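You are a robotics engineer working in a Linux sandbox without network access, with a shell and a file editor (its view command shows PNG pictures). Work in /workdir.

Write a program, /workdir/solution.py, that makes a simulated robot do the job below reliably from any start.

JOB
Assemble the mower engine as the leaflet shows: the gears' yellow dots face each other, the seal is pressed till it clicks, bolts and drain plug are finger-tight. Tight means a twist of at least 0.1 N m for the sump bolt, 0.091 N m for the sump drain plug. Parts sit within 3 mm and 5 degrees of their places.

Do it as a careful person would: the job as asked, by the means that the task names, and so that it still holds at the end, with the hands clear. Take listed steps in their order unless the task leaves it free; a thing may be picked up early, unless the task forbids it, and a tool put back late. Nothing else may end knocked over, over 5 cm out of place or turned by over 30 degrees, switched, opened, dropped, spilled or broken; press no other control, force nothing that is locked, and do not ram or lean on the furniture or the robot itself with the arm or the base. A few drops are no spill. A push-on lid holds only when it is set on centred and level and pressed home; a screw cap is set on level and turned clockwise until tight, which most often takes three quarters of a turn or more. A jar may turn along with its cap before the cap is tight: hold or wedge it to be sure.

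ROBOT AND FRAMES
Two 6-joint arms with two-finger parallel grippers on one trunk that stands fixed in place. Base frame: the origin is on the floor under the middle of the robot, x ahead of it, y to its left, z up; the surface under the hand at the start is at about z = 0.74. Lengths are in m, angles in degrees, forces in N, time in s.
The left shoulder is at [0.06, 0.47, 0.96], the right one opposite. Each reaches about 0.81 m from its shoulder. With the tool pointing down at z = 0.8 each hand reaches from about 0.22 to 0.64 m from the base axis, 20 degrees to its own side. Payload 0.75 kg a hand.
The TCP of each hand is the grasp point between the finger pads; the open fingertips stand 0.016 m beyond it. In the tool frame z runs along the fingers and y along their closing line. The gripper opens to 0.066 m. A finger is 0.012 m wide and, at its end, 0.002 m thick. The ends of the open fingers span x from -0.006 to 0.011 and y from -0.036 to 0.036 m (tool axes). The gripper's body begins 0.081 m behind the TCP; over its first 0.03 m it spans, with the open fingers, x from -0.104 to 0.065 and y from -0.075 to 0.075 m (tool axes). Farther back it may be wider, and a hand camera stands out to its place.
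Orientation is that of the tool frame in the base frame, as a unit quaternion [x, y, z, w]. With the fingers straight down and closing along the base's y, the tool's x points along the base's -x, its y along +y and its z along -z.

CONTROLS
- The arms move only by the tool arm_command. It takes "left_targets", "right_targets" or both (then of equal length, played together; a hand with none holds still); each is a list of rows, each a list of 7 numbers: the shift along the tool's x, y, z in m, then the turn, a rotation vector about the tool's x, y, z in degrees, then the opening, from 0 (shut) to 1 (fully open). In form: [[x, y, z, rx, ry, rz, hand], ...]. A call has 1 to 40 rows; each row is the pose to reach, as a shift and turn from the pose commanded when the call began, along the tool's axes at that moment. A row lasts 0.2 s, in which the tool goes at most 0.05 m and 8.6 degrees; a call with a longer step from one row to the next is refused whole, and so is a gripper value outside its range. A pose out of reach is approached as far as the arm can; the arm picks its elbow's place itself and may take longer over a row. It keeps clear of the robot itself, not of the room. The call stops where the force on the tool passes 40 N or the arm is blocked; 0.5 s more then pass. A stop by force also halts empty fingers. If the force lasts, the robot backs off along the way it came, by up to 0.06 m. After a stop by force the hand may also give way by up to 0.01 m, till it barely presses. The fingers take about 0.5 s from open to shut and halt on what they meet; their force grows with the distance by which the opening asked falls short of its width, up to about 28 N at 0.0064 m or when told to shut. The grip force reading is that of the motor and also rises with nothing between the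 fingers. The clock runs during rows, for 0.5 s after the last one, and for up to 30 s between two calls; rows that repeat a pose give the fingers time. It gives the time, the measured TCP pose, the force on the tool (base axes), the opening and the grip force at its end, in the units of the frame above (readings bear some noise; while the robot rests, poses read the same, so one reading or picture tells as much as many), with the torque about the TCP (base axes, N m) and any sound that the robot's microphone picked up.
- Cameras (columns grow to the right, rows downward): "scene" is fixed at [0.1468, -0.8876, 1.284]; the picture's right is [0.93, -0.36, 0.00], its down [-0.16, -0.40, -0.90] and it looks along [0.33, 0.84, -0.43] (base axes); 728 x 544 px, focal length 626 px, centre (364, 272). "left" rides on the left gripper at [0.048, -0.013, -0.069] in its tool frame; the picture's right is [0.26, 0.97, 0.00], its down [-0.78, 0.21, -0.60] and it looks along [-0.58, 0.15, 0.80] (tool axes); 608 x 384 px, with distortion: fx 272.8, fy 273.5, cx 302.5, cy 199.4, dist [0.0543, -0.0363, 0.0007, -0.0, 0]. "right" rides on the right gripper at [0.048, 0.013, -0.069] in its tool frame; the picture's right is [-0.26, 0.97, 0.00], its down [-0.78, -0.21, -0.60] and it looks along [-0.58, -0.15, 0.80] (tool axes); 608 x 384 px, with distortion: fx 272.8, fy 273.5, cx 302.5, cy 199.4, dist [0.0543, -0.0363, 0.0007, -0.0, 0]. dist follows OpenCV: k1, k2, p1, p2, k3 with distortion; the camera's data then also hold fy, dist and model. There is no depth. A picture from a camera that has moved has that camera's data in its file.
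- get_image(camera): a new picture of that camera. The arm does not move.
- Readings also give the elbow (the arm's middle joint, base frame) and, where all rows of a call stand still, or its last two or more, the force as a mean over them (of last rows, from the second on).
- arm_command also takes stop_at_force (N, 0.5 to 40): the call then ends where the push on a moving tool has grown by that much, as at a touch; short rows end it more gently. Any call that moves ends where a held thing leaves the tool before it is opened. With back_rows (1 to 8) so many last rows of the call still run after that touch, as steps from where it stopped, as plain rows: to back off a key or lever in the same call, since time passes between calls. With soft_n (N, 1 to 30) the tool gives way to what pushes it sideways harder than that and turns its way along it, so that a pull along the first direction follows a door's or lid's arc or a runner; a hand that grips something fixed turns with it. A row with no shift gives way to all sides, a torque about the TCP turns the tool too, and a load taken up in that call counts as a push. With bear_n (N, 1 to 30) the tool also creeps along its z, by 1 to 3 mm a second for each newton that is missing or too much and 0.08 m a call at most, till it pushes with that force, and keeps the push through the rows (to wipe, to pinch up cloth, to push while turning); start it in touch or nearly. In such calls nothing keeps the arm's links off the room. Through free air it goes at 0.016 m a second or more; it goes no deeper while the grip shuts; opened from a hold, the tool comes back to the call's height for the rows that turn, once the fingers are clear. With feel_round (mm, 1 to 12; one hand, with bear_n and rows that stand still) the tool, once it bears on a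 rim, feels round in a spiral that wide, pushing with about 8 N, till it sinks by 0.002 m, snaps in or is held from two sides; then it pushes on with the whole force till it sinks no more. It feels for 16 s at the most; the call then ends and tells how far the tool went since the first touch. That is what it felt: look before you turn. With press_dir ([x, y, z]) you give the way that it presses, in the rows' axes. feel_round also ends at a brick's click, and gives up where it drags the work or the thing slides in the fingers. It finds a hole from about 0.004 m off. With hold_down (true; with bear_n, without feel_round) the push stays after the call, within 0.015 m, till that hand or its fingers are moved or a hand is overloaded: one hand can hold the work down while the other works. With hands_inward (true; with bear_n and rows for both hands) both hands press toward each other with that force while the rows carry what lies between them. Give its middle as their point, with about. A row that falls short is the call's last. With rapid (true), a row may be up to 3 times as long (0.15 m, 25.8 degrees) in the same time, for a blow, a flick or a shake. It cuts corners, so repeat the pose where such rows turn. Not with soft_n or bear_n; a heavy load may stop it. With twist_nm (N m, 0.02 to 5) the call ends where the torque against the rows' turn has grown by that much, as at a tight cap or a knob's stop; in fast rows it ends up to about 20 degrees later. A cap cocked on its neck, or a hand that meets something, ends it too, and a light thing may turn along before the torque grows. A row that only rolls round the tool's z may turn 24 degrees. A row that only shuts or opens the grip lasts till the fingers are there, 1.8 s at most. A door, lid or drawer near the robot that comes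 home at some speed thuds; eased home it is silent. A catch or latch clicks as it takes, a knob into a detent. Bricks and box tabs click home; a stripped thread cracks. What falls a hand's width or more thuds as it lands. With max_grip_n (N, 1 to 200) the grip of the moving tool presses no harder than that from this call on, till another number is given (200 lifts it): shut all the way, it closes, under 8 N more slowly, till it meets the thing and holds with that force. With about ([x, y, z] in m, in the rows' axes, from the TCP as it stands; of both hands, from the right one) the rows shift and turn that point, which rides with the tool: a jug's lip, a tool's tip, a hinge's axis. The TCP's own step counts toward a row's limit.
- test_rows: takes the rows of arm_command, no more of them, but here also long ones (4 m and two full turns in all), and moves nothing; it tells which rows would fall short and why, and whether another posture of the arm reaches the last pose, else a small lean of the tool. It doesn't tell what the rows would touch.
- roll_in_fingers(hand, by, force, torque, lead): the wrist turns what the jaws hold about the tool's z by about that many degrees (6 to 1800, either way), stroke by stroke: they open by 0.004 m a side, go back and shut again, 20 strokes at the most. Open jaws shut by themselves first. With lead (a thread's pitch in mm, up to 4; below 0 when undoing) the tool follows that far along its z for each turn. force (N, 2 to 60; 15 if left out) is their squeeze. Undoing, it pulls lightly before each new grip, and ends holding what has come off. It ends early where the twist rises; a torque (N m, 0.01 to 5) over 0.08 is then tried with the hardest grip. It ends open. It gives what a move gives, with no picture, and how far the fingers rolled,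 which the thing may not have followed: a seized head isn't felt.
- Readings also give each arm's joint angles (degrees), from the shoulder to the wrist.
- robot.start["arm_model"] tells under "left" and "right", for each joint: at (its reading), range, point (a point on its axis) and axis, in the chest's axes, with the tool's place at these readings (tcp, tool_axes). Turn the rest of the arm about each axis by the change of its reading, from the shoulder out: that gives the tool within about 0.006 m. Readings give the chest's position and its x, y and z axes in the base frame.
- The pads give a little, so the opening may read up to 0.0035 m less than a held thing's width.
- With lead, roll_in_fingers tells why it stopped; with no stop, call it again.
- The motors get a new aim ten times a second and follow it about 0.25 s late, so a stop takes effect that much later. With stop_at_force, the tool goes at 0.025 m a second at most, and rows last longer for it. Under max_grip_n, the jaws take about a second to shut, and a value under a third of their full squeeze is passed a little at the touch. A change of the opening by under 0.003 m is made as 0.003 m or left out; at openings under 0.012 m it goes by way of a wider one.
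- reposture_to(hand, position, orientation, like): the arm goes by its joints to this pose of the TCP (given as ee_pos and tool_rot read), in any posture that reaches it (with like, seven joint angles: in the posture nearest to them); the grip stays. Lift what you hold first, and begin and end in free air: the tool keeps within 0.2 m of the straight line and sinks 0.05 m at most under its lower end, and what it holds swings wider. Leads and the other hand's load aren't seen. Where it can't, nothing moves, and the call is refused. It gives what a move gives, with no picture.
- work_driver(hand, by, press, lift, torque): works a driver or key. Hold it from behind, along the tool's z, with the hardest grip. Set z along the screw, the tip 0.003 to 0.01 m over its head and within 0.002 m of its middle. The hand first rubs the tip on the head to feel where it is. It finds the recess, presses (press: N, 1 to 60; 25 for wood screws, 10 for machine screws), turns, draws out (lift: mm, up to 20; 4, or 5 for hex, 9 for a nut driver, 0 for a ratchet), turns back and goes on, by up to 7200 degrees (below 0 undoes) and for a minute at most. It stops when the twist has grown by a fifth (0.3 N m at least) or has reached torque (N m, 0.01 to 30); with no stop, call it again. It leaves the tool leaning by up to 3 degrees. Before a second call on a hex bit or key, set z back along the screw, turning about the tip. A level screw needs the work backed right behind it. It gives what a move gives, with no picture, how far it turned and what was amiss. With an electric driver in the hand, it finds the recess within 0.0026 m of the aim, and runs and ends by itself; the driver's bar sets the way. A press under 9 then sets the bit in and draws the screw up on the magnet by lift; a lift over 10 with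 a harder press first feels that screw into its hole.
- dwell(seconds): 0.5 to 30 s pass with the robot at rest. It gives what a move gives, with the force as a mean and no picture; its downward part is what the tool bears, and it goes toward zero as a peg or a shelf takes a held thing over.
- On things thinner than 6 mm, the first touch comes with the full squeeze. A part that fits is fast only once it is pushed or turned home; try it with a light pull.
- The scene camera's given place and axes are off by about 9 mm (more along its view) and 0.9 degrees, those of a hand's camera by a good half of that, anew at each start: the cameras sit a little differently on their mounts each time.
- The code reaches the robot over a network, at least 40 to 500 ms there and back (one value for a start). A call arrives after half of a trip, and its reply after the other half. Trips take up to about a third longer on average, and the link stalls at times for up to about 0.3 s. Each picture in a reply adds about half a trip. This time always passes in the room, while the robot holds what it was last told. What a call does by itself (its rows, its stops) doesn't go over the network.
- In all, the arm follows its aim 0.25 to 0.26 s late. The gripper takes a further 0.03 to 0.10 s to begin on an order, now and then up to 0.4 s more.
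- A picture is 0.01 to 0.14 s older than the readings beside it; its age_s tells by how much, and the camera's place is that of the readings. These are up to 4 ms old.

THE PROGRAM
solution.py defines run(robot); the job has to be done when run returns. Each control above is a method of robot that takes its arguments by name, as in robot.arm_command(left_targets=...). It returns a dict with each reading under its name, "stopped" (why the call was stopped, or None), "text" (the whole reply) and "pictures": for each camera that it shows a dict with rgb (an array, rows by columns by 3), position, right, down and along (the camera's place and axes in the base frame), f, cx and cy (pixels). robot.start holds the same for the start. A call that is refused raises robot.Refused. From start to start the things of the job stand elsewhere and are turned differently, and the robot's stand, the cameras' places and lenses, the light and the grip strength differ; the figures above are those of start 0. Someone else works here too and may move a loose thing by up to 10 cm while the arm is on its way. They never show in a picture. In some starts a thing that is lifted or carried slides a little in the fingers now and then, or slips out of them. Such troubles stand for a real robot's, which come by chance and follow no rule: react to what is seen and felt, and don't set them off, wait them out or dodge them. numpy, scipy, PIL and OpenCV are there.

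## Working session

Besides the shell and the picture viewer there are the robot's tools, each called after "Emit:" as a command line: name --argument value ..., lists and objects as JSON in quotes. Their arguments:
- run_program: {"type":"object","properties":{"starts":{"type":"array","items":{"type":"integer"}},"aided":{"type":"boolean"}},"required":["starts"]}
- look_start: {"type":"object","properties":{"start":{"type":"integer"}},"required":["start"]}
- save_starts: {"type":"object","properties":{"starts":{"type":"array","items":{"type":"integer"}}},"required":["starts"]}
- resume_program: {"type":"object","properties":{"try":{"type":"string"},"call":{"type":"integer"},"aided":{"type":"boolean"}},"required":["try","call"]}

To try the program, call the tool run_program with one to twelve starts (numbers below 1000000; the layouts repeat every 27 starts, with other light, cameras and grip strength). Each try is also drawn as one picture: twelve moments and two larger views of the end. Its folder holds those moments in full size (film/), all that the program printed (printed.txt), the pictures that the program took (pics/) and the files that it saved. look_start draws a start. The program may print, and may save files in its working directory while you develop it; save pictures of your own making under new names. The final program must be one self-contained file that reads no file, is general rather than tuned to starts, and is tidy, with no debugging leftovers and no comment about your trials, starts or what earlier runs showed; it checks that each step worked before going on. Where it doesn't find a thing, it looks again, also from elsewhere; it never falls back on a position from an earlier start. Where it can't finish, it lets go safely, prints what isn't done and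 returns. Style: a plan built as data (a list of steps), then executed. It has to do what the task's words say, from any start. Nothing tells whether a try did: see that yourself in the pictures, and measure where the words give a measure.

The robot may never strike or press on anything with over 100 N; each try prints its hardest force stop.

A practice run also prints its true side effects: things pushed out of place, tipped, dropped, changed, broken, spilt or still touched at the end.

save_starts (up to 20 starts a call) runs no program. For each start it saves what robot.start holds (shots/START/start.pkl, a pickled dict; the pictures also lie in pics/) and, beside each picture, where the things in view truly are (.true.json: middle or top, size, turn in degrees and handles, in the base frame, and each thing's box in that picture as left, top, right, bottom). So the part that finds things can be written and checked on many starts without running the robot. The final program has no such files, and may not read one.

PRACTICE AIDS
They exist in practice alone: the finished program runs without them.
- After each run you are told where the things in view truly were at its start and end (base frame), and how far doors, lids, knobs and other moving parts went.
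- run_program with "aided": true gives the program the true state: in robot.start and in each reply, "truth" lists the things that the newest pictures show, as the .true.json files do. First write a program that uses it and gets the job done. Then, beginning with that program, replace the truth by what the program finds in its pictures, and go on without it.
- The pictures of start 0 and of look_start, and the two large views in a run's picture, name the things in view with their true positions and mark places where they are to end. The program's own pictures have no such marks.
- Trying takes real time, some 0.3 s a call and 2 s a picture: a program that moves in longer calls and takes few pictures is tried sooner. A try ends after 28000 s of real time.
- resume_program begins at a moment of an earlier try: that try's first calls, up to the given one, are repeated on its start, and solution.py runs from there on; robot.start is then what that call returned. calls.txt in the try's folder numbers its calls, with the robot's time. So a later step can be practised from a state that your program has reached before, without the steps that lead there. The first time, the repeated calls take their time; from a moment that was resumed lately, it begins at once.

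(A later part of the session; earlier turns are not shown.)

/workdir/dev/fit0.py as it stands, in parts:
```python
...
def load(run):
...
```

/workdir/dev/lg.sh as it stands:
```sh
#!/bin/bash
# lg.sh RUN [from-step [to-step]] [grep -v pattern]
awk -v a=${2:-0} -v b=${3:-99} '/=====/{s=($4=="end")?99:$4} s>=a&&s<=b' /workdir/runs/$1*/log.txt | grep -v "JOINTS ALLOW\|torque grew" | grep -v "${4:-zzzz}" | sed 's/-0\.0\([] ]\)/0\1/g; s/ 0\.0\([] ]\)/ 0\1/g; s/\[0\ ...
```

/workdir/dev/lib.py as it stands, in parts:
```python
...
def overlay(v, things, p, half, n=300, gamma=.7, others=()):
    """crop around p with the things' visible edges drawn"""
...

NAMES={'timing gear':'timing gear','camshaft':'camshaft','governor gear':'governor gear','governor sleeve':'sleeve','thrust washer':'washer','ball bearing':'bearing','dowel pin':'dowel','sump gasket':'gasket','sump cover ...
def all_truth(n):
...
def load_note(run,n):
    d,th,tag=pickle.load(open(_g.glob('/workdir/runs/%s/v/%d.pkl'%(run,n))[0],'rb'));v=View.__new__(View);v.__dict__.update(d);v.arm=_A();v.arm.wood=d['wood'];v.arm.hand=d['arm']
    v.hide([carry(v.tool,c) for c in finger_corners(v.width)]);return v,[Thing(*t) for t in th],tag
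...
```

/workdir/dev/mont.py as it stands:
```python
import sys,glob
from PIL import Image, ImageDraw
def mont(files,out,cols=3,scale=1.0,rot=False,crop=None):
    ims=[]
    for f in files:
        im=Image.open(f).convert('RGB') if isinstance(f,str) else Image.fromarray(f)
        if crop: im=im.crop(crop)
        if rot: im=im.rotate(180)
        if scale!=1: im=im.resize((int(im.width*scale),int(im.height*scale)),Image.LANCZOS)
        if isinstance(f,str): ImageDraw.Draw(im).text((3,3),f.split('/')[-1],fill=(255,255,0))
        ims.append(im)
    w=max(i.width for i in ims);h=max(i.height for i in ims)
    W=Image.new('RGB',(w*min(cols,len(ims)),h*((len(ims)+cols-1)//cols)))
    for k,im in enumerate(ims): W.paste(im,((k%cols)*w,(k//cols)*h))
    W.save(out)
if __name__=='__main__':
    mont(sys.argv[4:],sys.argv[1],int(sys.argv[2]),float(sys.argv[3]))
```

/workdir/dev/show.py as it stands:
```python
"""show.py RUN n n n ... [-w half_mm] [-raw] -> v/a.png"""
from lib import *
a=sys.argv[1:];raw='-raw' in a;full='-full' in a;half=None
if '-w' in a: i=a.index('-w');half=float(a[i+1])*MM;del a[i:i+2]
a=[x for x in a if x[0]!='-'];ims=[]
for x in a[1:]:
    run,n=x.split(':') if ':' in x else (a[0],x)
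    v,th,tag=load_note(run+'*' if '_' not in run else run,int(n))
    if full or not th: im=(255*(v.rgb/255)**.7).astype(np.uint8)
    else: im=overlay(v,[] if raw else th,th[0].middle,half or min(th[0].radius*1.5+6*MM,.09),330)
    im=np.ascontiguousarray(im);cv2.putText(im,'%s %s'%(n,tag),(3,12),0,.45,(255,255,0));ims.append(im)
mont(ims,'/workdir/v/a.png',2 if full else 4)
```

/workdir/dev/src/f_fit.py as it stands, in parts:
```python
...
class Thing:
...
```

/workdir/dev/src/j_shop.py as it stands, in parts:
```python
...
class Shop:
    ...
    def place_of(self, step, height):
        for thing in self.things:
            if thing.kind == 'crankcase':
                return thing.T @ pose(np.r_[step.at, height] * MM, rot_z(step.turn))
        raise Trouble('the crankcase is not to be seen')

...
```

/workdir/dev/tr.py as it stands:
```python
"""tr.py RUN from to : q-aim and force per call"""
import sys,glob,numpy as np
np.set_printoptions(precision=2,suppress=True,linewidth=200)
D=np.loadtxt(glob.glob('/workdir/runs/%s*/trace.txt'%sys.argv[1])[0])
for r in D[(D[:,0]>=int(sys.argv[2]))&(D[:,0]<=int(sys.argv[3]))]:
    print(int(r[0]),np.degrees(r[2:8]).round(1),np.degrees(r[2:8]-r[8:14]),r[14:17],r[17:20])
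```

View /workdir/v/b.png

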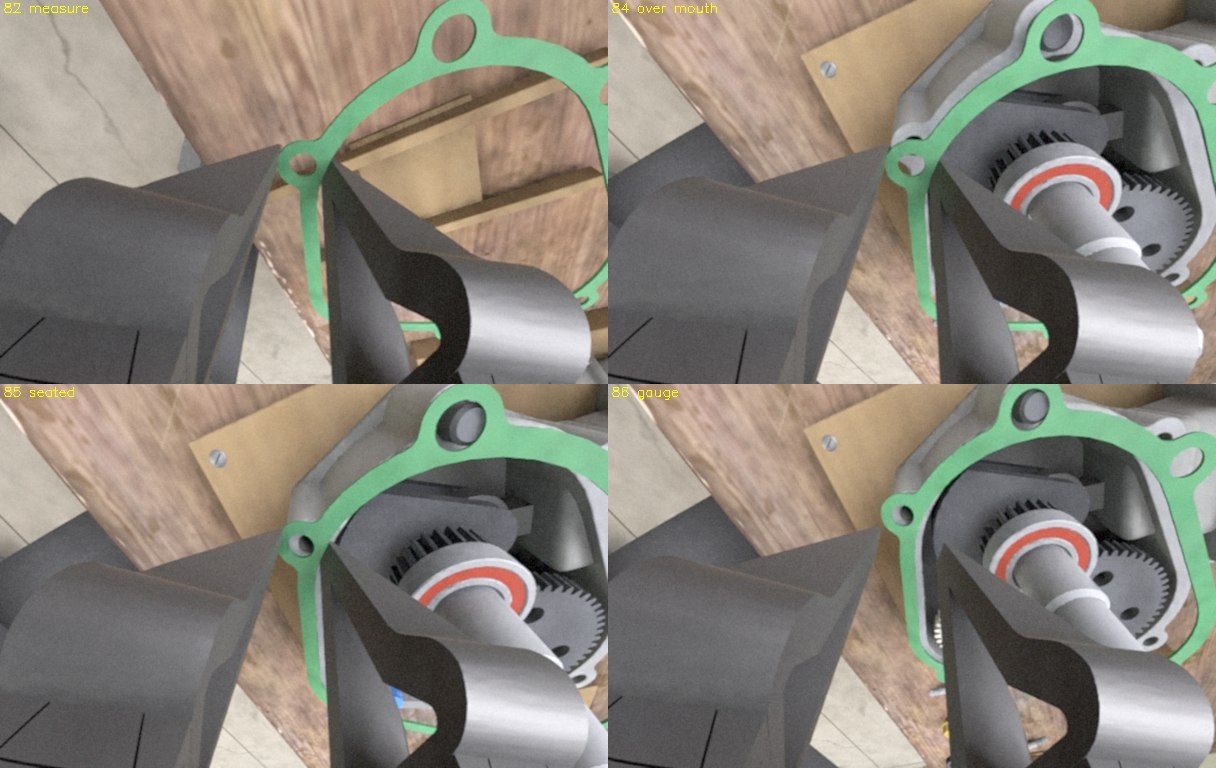

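```bash
cd /workdir/dev; ls -l --time-style=+%H:%M ../runs/040_start3/{s0.pkl,log.txt} | awk '{print $6,$7}'; W=118 ./lg.sh 040_start4 13 13 'at grip\|haul\|stroke' | head -32; W=118 ./lg.sh 040_start3 10 13 'at grip\|haul\|stroke [0-9]* 1[12]\|measure\|over mouth\|sunk' | head -72
```

```text
00:39 ../runs/040_start3/log.txt
23:30 ../runs/040_start3/s0.pkl
631 ===== 13 bolt
631 pick bolt left 11.18 H(22,0,0) 5.73
634 recognise bolt [-0.4 -0.2 0 -0.9 -0.5 0.5] 1.03 #110
650 recognise bolt [-0.2 0.6 0.1 0.5 0.3 -1.3] 1.05 #111
651 shut 14.80 33.00 [0.1 0 -1.2 -23.9 -0.3 -2.6]
653 measure bolt [0.2 0.6 -1.5 0.1 3.3 0] 0.90 14.80 #112
656 slid? 0.80 0.80 [-5.1 0.2 -3.5 -0.3 10.8 0]
656 measure bolt [-0.2 0.1 -0.3 0 0.9 0] 0.80 14.30 #113
661 down [0.8 0.3 -1.0 0.3 0.2 0.1]
665 recognise bolt [-1.0 2.7 0 -2.2 8.1 1.7] 0.53 #114
665 TROUBLE the bolt is not where it was
667 HEARD thud, thud, thud
736 stock bolt [0.6 0.2 0.7] 0.11
736 found (bolt [551.4 -594.2 742.4] 84.02 0.59)
736 pick bolt right 8.97 H(39.7,0,0) 4.23
738 recognise bolt [-13.0 0.2 0 -2.9 0.1 -0.8] 0.54 #115
738 TROUBLE the bolt is not where it was
809 stock bolt [0.6 -0.6 0.7] 0.33
809 found (bolt [828.7 -456.3 746.4] 82.37 0.84)
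809 pick bolt left inf H(39.7,0,0) 126.92
809 TROUBLE no hand can bring the bolt to its place
879 stock bolt [0.8 -0.5 0.7] 0.75
879 found (bolt [827.8 -442.4 746.1] 82.05 0.87)
879 pick bolt left inf H(39.7,0,0) 112.16
879 TROUBLE no hand can bring the bolt to its place
949 stock bolt [0.8 -0.4 0.7] 0.67
949 found (bolt [828.0 -541.1 746.4] 82.11 0.63)
949 pick bolt left inf H(39.7,0,0) 137.65
949 TROUBLE no hand can bring the bolt to its place
949 FAIL Traceback (most recent call last):
File "/workdir/dev/lib.py", line 112, in drive
try: S.carry_out(i,PLAN[i])
846 ===== 10 bolt
846 pick bolt right 7.46 H(39.7,0,0) 34.41
849 recognise bolt [-0.1 -0.1 -0.1 0.9 1.4 -0.5] 1.23 #118
861 recognise bolt [0.3 -0.1 -0.1 1.2 1.8 -0.7] 1.12 #119
862 shut 11.90 32.30 [-0.9 0 0.6 -13.9 1.3 -11.4]
919 seated 1.95 [0.4 -1.5 0.1 0 0.3 -0.2] [-4.8 -12.0 4.7] #131
923 gauge bolt [-0.3 0.1 6.4 0 0.1 -0.6] 1.07 #132
923 stand left 0.12 0.00
926 gauge bolt [0.4 -0.2 6.0 0.1 0 -0.8] 0.94 #133
929 stroke 0 -119.50 11.90 [-1.1 -0.3 0.1] [-3.2 4.5 5.2]
950 stroke 6 -119.62 11.90 [-0.6 0.4 -0.8] [-4.0 3.8 0.4]
968 stroke 12 -119.09 11.90 [-0.5 0 -0.8] [-4.9 7.1 -0.1]
992 stroke 18 -119.49 11.90 [-0.7 -0.6 0.6] [0 0.1 0.7]
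1002 stroke 21 -75.40 11.90 [0.2 -1.2 0] [-2.6 3.8 0.3]
1007 stroke 22 -19.47 12.20 [-2.3 0.3 0.4] [1.5 -1.5 0.2]
1011 gauge bolt [0 0.5 -1.0 0 0 -2.2] 1.00 #134
1011 ===== 11 bolt
1011 pick bolt right 7.56 H(39.7,0,0) 34.22
1014 recognise bolt [-0.1 0 -0.1 0.5 0.1 0] 1.15 #135
1030 recognise bolt [0 -0.1 -0.2 -0.1 0 0.1] 1.17 #136
1031 shut 11.90 33.20 [-3.1 0 0.7 4.6 -0.5 3.9]
1035 slid? 0.57 0.97 [3.3 -0.1 2.3 -0.2 2.8 -0.1]
1044 seated -2.58 [-0.6 0.1 0 0 0 0] [-0.9 0 2.3] #140
1048 gauge bolt [0.5 0 6.2 -0.1 0 -1.1] 0.96 #141
1048 stand right 3.41 6.00
1050 gauge bolt [-0.1 0.1 7.5 -0.1 0 -0.1] 1.03 #142
1153 stroke 21 49.38 11.90 [1.8 1.6 -1.2] [-2.5 -3.2 -0.5]
1159 stroke 22 1.62 13.00 [0.8 -1.7 -1.5] [8.3 7.5 6.1]
1163 gauge bolt [0 0.2 -2.2 -0.2 0 -2.1] 0.95 #143
1163 ===== 12 bolt
1163 pick bolt right 8.05 H(39.7,0,0) 34.08
1165 recognise bolt [-0.2 0.2 0 0.2 0 -0.1] 1.10 #144
1176 recognise bolt [0 0.1 -0.2 0.7 0.1 0.2] 1.12 #145
1177 shut 13.30 33.00 [0.2 0 0.9 13.8 0 11.6]
1181 slid? 1.01 0.95 [-5.5 -0.4 7.4 0.5 -5.3 0.2]
1291 TROUBLE the bolt does not go in
1297 down [-2.5 -0.6 -1.0 -0.2 0.3 0.1]
1371 found
1371 pick bolt right 9.12 H(39.7,0,0) 2.88
1373 recognise bolt [0.2 0.4 -0.1 0.7 0.2 0] 1.07 #164
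1382 recognise bolt [0.3 0 -0.1 -0.4 -0.1 0.1] 0.91 #165
1383 shut 13.30 32.60 [-1.3 0 -0.2 17.7 0 3.1]
1390 down [-0.5 -2.2 0.2 -0.2 -0.1 0]
1394 recognise bolt [2.1 -0.6 0 -3.6 3.8 0.8] 1.02 #168
1394 pick bolt left 6.01 H(39.7,0,0) 42.84
1398 recognise bolt [0.1 0.3 -0.1 -2.0 2.1 0.5] 1.08 #169
1413 recognise bolt [0.2 -0.7 -0.1 -8.4 8.8 1.2] 1.21 #170
1414 shut 13.30 32.80 [2.0 -0.1 0.2 -23.4 1.0 -27.4]
1419 slid? 1.08 1.08 [-0.1 0.1 0.2 0.1 -0.3 0]
1513 seated -0.37 [-2.2 0.3 0 0.1 0.4 0] [-2.5 0.2 5.6] #182
1517 gauge bolt [0.5 0 6.1 0.1 -0.1 2.1] 1.07 #183
1517 stand left 1.47 4.00
1519 gauge bolt [0 -0.6 7.3 0 0.0 29.0] 0.92 #184
1528 stroke 0 -119.48 11.90 [-2.0 2.4 -3.4] [-8.6 7.2 -0.9]
1531 LEFT HAND OUT OF REACH, APPROACHED AS FAR AS THE ARM CAN row 1 (row 1: the arm is stretched; short by 0.005 m and
1531 TROUBLE the left arm is held up
1531 stand left 1.47 4.00
1534 gauge bolt [0.5 -0.2 6.2 0.1 0 20.2] 1.04 #185
1541 stroke 0 -119.50 12.20 [0.1 1.7 -1.0] [-2.3 1.5 -1.3]
1561 stroke 6 -119.39 12.20 [-0.3 1.5 -0.3] [5.3 -5.8 3.8]
1588 stroke 12 -119.62 12.20 [0.1 1.1 -1.7] [0.1 -0.3 0.8]
1608 stroke 18 -119.42 12.50 [-0.1 -1.1 0.9] [8.3 -6.1 3.9]
1616 stroke 20 -54.40 11.90 [1.2 -0.8 -0.4] [-0.8 1.6 -0.3]
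1622 stroke 21 0.09 11.90 [1.8 0.9 -1.6] [-0.9 1.2 2.3]
1626 gauge bolt [0 -0.2 -2.2 0 0 20.5] 1.09 #186
1626 ===== 13 bolt
1626 pick bolt left 9.45 H(39.7,0,0) 37.34
1628 recognise bolt [-0.7 0.5 -0.1 1.6 -1.3 0] 1.18 #187
1646 recognise bolt [0.3 -0.2 -0.1 -0.5 0.4 -0.2] 1.21 #188
1647 shut 11.90 33.80 [-0.4 0 2.7 4.5 -1.6 3.9]
1689 seated -5.75 [9.3 1.0 0 -0.8 0 0.8] [-2.4 0.4 3.4] #196
1693 gauge bolt [0 -0.5 0.5 0 0 -0.1] 0.42 #197
```

```bash
cd /workdir/dev; for s in 3 4 6 12; do ls -l --time-style=+%H:%M ../runs/040_start$s/s*.pkl ../runs/040_start$s/log.txt | grep -v surv | awk '{print $6}' | sort | tr '\n' ' '; echo; done; awk '$1>=1177&&$1<=1260' ../runs/040_start3/log.txt | sed 's/^ *\([0-9]*\) *[0-9]* /\1 /' | cut -c1-110;  OMP_NUM_THREADS=1 python show.py 040 040_start3:146 040_start3:147 040_start3:149 040_start3:151 040_start4:111 040_start4:112 040_start4:113 040_start4:114 -w 40
```

```text
00:09 00:14 00:17 00:29 00:39 23:30 23:31 23:33 23:34 23:34 23:38 23:40 23:41 23:42 23:43 
23:30 23:31 23:32 23:32 23:33 23:34 23:34 23:35 23:36 23:36 23:39 23:42 23:45 23:49 23:58 
23:30 23:31 23:33 23:37 23:38 23:48 
23:30 23:31 23:33 23:34 23:34 23:35 23:37 
1177 shut 13.30 33.00 [0.2 -0.0 0.9 13.8 -0.0 11.6]
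1179 measure bolt [0.2 -0.1 -0.5 -0.1 1.3 0.0] 1.19 13.30 #146
1181 slid? 1.01 0.95 [-5.5 -0.4 7.4 0.5 -5.3 0.2]
1181 measure bolt [-0.1 -0.0 0.1 -0.1 -0.1 0.0] 1.01 13.30 #147
1192 over mouth [-0.5 0.3 0.2 -0.3 -0.7 0.3] #148
1193 sunk 2.79 [-2.8 -1.3 0.1 -0.7 0.4 -0.1] [2.4 1.7 4.5]
1195 measure bolt [-0.2 0.2 0.2 -0.4 -0.4 -0.0] 0.98 13.00 #149
1208 over mouth [-0.7 0.7 -1.1 -0.6 -0.5 -0.9] #150
1209 sunk 2.59 [-4.9 -0.9 0.1 -0.9 0.6 0.3] [1.7 0.4 4.5]
1211 measure bolt [-0.3 0.5 0.6 -0.6 -0.7 -0.0] 1.07 11.90 #151
1220 over mouth [-0.5 0.8 -0.3 -1.0 -0.3 -0.7] #152
1221 sunk 2.74 [-2.8 0.7 0.1 -0.7 -0.1 0.2] [-5.3 -5.3 7.0]
1223 measure bolt [0.3 0.2 -0.4 -0.3 0.7 0.1] 1.05 11.90 #153
1232 over mouth [-1.1 -0.5 0.3 0.2 -0.9 -0.7] #154
1233 sunk 2.93 [-2.8 0.6 0.1 -0.8 0.2 0.2] [7.9 5.2 -0.1]
1235 measure bolt [-0.0 -0.0 0.1 -0.2 -0.1 -0.0] 1.06 11.90 #155
1247 over mouth [-1.7 0.2 0.1 -0.1 -1.0 -0.7] #156
1248 sunk 3.16 [-5.1 0.7 0.2 -1.0 0.5 0.3] [6.5 4.8 -1.1]
1250 measure bolt [0.0 -0.0 -0.0 -0.1 0.1 -0.0] 1.07 11.90 #157
```

View /workdir/v/a.png

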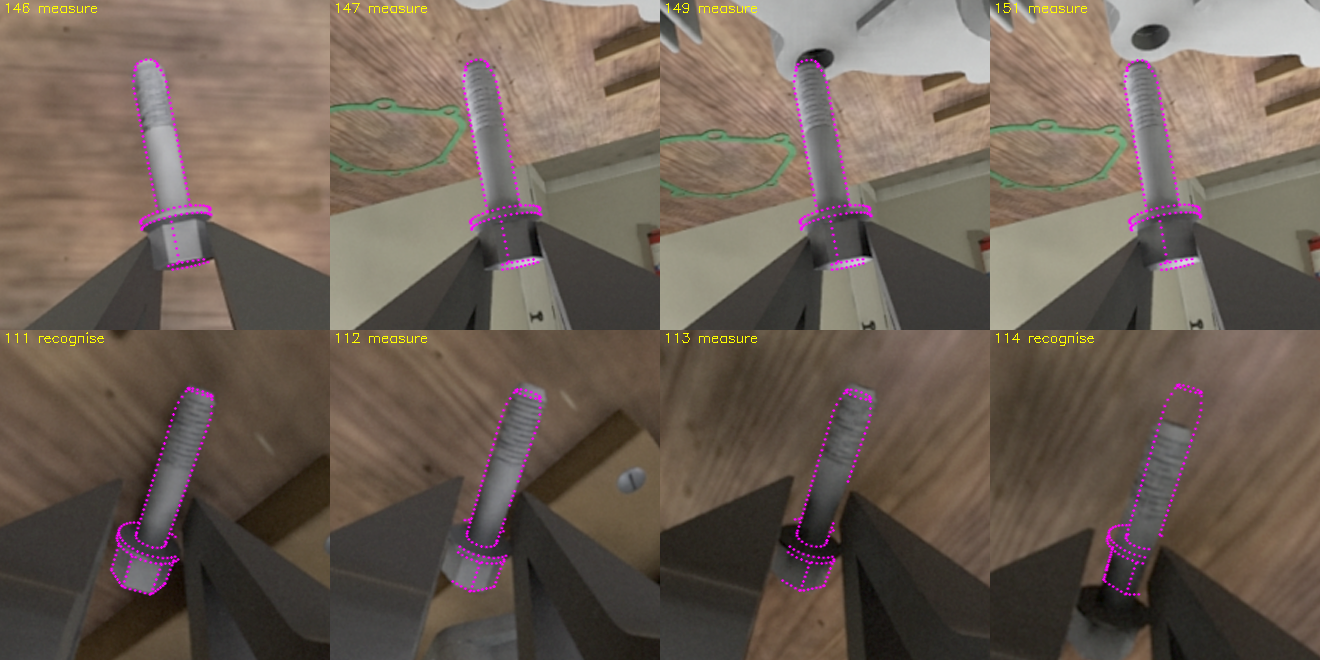

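```bash
cd /workdir/dev; cat > showtip.py <<'E'
"""showtip.py RUN step n n n: tip of the held thing with the mounted things drawn"""
from lib import *
run,st=sys.argv[1:3];D=pickle.load(open('/workdir/runs/%s/s%s.pkl'%(run,st),'rb'));M=[Thing(k,T) for k,T,m in sorted(D['things'],key=lambda e:e[2]) if (m and k in('cover','dowel','governor gear')) or k=='crankcase'];ims=[]
for n in sys.argv[3:]:
    v,th,tag=load_note(run,int(n));im=np.ascontiguousarray(overlay(v,th+M,th[0].T[:3,3],.014,330));cv2.putText(im,'%s %s'%(n,tag),(3,12),0,.45,(255,255,0));ims.append(im)
mont(ims,'/workdir/v/a.png',4)
E
OMP_NUM_THREADS=1 python showtip.py 040_start3 12 148 150 152 154 156 158 160 162; python tr.py 040_start3 1188 1194
```

```text
1188 [ 40.7  50.8  53.9  51.2  44.7 -68.9] [-0.08  1.37  0.6  -0.26  0.04  0.  ] [-4.3 -3.  -1.5] [ 0.07 -0.02 -0.06]
1189 [ 40.7  50.9  54.   52.2  44.7 -69.7] [ 0.07  1.44 -0.   -0.52  0.08  0.28] [4.6 4.6 0.2] [-0.06  0.03  0.12]
1190 [ 40.7  50.9  54.2  51.8  44.5 -69.3] [ 0.1   0.4   0.85 -0.2  -0.16 -0.22] [-5.3 -4.6  0.6] [-0.03  0.08  0.06]
1191 [ 40.7  51.   54.1  51.7  44.7 -68.5] [ 0.13  0.56  0.75 -0.55  0.08  0.12] [-6.2 -5.5  0.4] [ 0.01 -0.14 -0.11]
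1193 [ 40.7  51.7  53.8  52.6  43.9 -70.4] [-0.02  0.62 -0.39 -0.39  0.5   0.23] [2.4 1.7 4.5] [-0.05  0.06  0.1 ]
1194 [ 40.7  51.4  53.8  51.1  44.4 -68.4] [-0.02  2.81  0.21 -0.31 -0.32  0.39] [ 3.5  2.3 -3.5] [ 0.07  0.02 -0.09]
```

View /workdir/v/a.png

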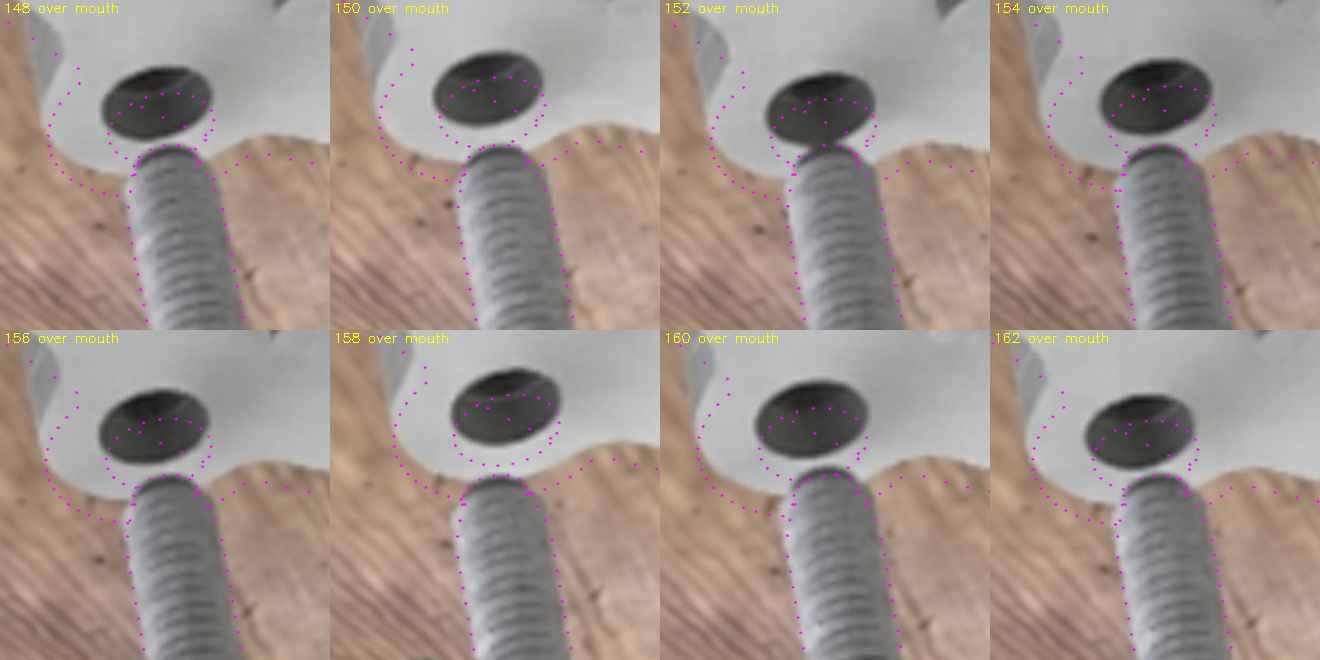

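```bash
cd /workdir/dev; for s in 3 4 6 12; do echo "-- $s"; W=90 ./lg.sh 040_start$s 0 0 'measure\|recognise\|at grip\|over mouth\|=====\|shut\|pick' | cut -d' ' -f2- | awk '{printf "%s %s %s %s %s | ", $1,$2,$3,$4,($1=="gauge"?$5" "$8:$NF)}'; echo; done; for s in 3 4; do echo "-- $s";  W=90 ./lg.sh 040_start$s 5 7 'measure\|recognise\|at grip\|over mouth\|shut\|pick' | cut -d' ' -f2- | awk '{printf "%s %s %s %s | ", $1,$2,$3,($1=="gauge"?$4" "$5:$NF)}'; echo; grep "gauge cams" ../runs/040_start$s/log.txt; done
```

```text
-- 3
slid? 1.11 1.11 [0.1 -0.1] | sunk -5.10 [0.8 0.6 -0.9] | sunk -6.98 [0.4 0.7 -1.9] | sunk -1.22 [0.6 0.6 -0.8] | sunk -3.91 [1.0 1.0 -0.9] | bear 12 0.38 [0.3 17.7] | seated 0.38 [0.3 0.5 #7 | gauge timing gear [0.2 -0.3 0 | 
-- 4
slid? 1.23 1.23 [0 0] | sunk -3.65 [-0.2 0.1 2.2] | sunk -4.99 [0.2 1.0 0.2] | sunk -3.89 [0 0 1.8] | sunk -4.01 [0.2 0 1.5] | bear 12 0.90 [0 17.1] | bear 18 -2.39 [-0.2 19.2] | seated -2.39 [-0.2 0.3 #7 | gauge timing gear [0 0.7 0 | 
-- 6
sunk -5.06 [0.2 1.1 0.4] | sunk -3.14 [-0.4 0.3 -0.6] | sunk -0.28 [-0.9 0.4 1.3] | sunk -2.29 [-0.7 0.5 1.2] | bear 12 0.65 [-1.0 16.8] | bear 18 -5.27 [-0.5 17.7] | seated -5.27 [-0.5 -1.5 #7 | gauge timing gear [-0.3 0.4 -0.1 | 
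-- 12
sunk -4.24 [-0.7 1.1 0.8] | sunk -4.08 [0.1 0 1.8] | sunk -4.66 [-0.6 0.5 0.9] | sunk -3.71 [-0.8 0.8 1.2] | bear 12 0.81 [-1.2 15.4] | bear 18 -0.55 [-1.5 19.8] | seated -0.55 [-1.5 0.4 #7 | gauge timing gear [0.4 0.4 0 | 
-- 3
===== 5 bearing bearing | sunk -2.34 [0.8 -1.3] | sunk -2.40 [1.2 1.9] | sunk 0.05 [0.2 6.2] | bear 12 35.00 9.6] | sunk 3.97 [-0.2 9.5] | bear 12 32.70 13.7] | bear 12 32.53 14.4] | bear 18 29.47 17.9] | bear 12 11.29 11.3] | bear 12 10.98 14.2] | bear 18 7.67 17.6] | bear 18 3.61 17.0] | bear 18 1.08 17.1] | bear 18 -0.80 17.5] | seated -0.80 [0 #56 | gauge bearing [0.2 -0.2 3.2 | bear 12 1.90 14.5] | bear 12 1.91 14.8] | bear 18 0.84 20.6] | bear 18 0.75 19.6] | bear 24 -0.38 24.1] | seated -0.38 [-0.1 #59 | gauge bearing [0.1 -0.3 1.5 | ===== 6 dowel dowel | down [-0.4 0.3 -0.1] | sunk 0.42 [0.9 9.1] | bear 12 4.22 14.7] | sunk 3.22 [0.4 11.5] | bear 12 1.99 10.9] | bear 12 1.92 14.3] | bear 18 0.29 19.7] | seated 0.29 [0.4 #71 | gauge dowel [0.4 0 -0.5 | ===== 7 dowel dowel | slid? 0.85 0.86 0.5] | sunk 0.80 [-0.1 7.9] | bear 12 4.62 15.4] | sunk 3.46 [0.2 13.0] | bear 12 3.08 14.3] | bear 12 3.08 15.5] | bear 18 -0.31 20.5] | seated -0.31 [0.5 #78 | gauge dowel [-0.1 0.1 0.9 | 
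 124   209 gauge camshaft [-0.0 -0.0 -0.4 -0.1 0.2 0.3] 1.35 #24
-- 4
===== 5 bearing bearing | sunk -3.80 [-0.2 0.6] | sunk -3.42 [0.2 1.1] | sunk 0.18 [-0.1 10.7] | bear 12 33.06 12.6] | sunk 1.60 [-0.1 14.3] | bear 12 28.16 10.9] | bear 12 4.26 12.4] | bear 12 2.14 13.3] | bear 12 -0.32 14.5] | seated -0.32 [0.2 #44 | gauge bearing [0.2 0.5 1.6 | ===== 6 dowel dowel | sunk 3.41 [0.3 14.5] | bear 12 5.60 13.7] | sunk 3.93 [0.5 14.3] | bear 12 4.75 16.2] | bear 18 1.75 19.7] | bear 18 -1.33 24.2] | seated -1.33 [0.5 #51 | gauge dowel [0.1 0.4 2.2 | ===== 7 dowel dowel | sunk 0.42 [0.1 10.3] | bear 12 3.80 13.4] | sunk 2.37 [0.3 11.6] | bear 12 1.44 14.8] | bear 12 1.18 18.4] | bear 18 -1.36 19.1] | seated -1.36 [0.7 #58 | gauge dowel [-0.2 0.2 1.2 | 
  68    98 gauge camshaft [0.4 0.1 -0.3 0.2 0.2 -2.0] 1.34 #15
```

```bash
cd /workdir; wc -l dev/src/*.py
```

```text
   206 dev/src/a_base.py
   191 dev/src/b_camera.py
   248 dev/src/c_arm.py
    16 dev/src/d_survey.py
   257 dev/src/e_shapes.py
   180 dev/src/f_fit.py
   245 dev/src/g_find.py
   140 dev/src/h_room.py
   101 dev/src/i_plan.py
   520 dev/src/j_shop.py
  2104 total
```

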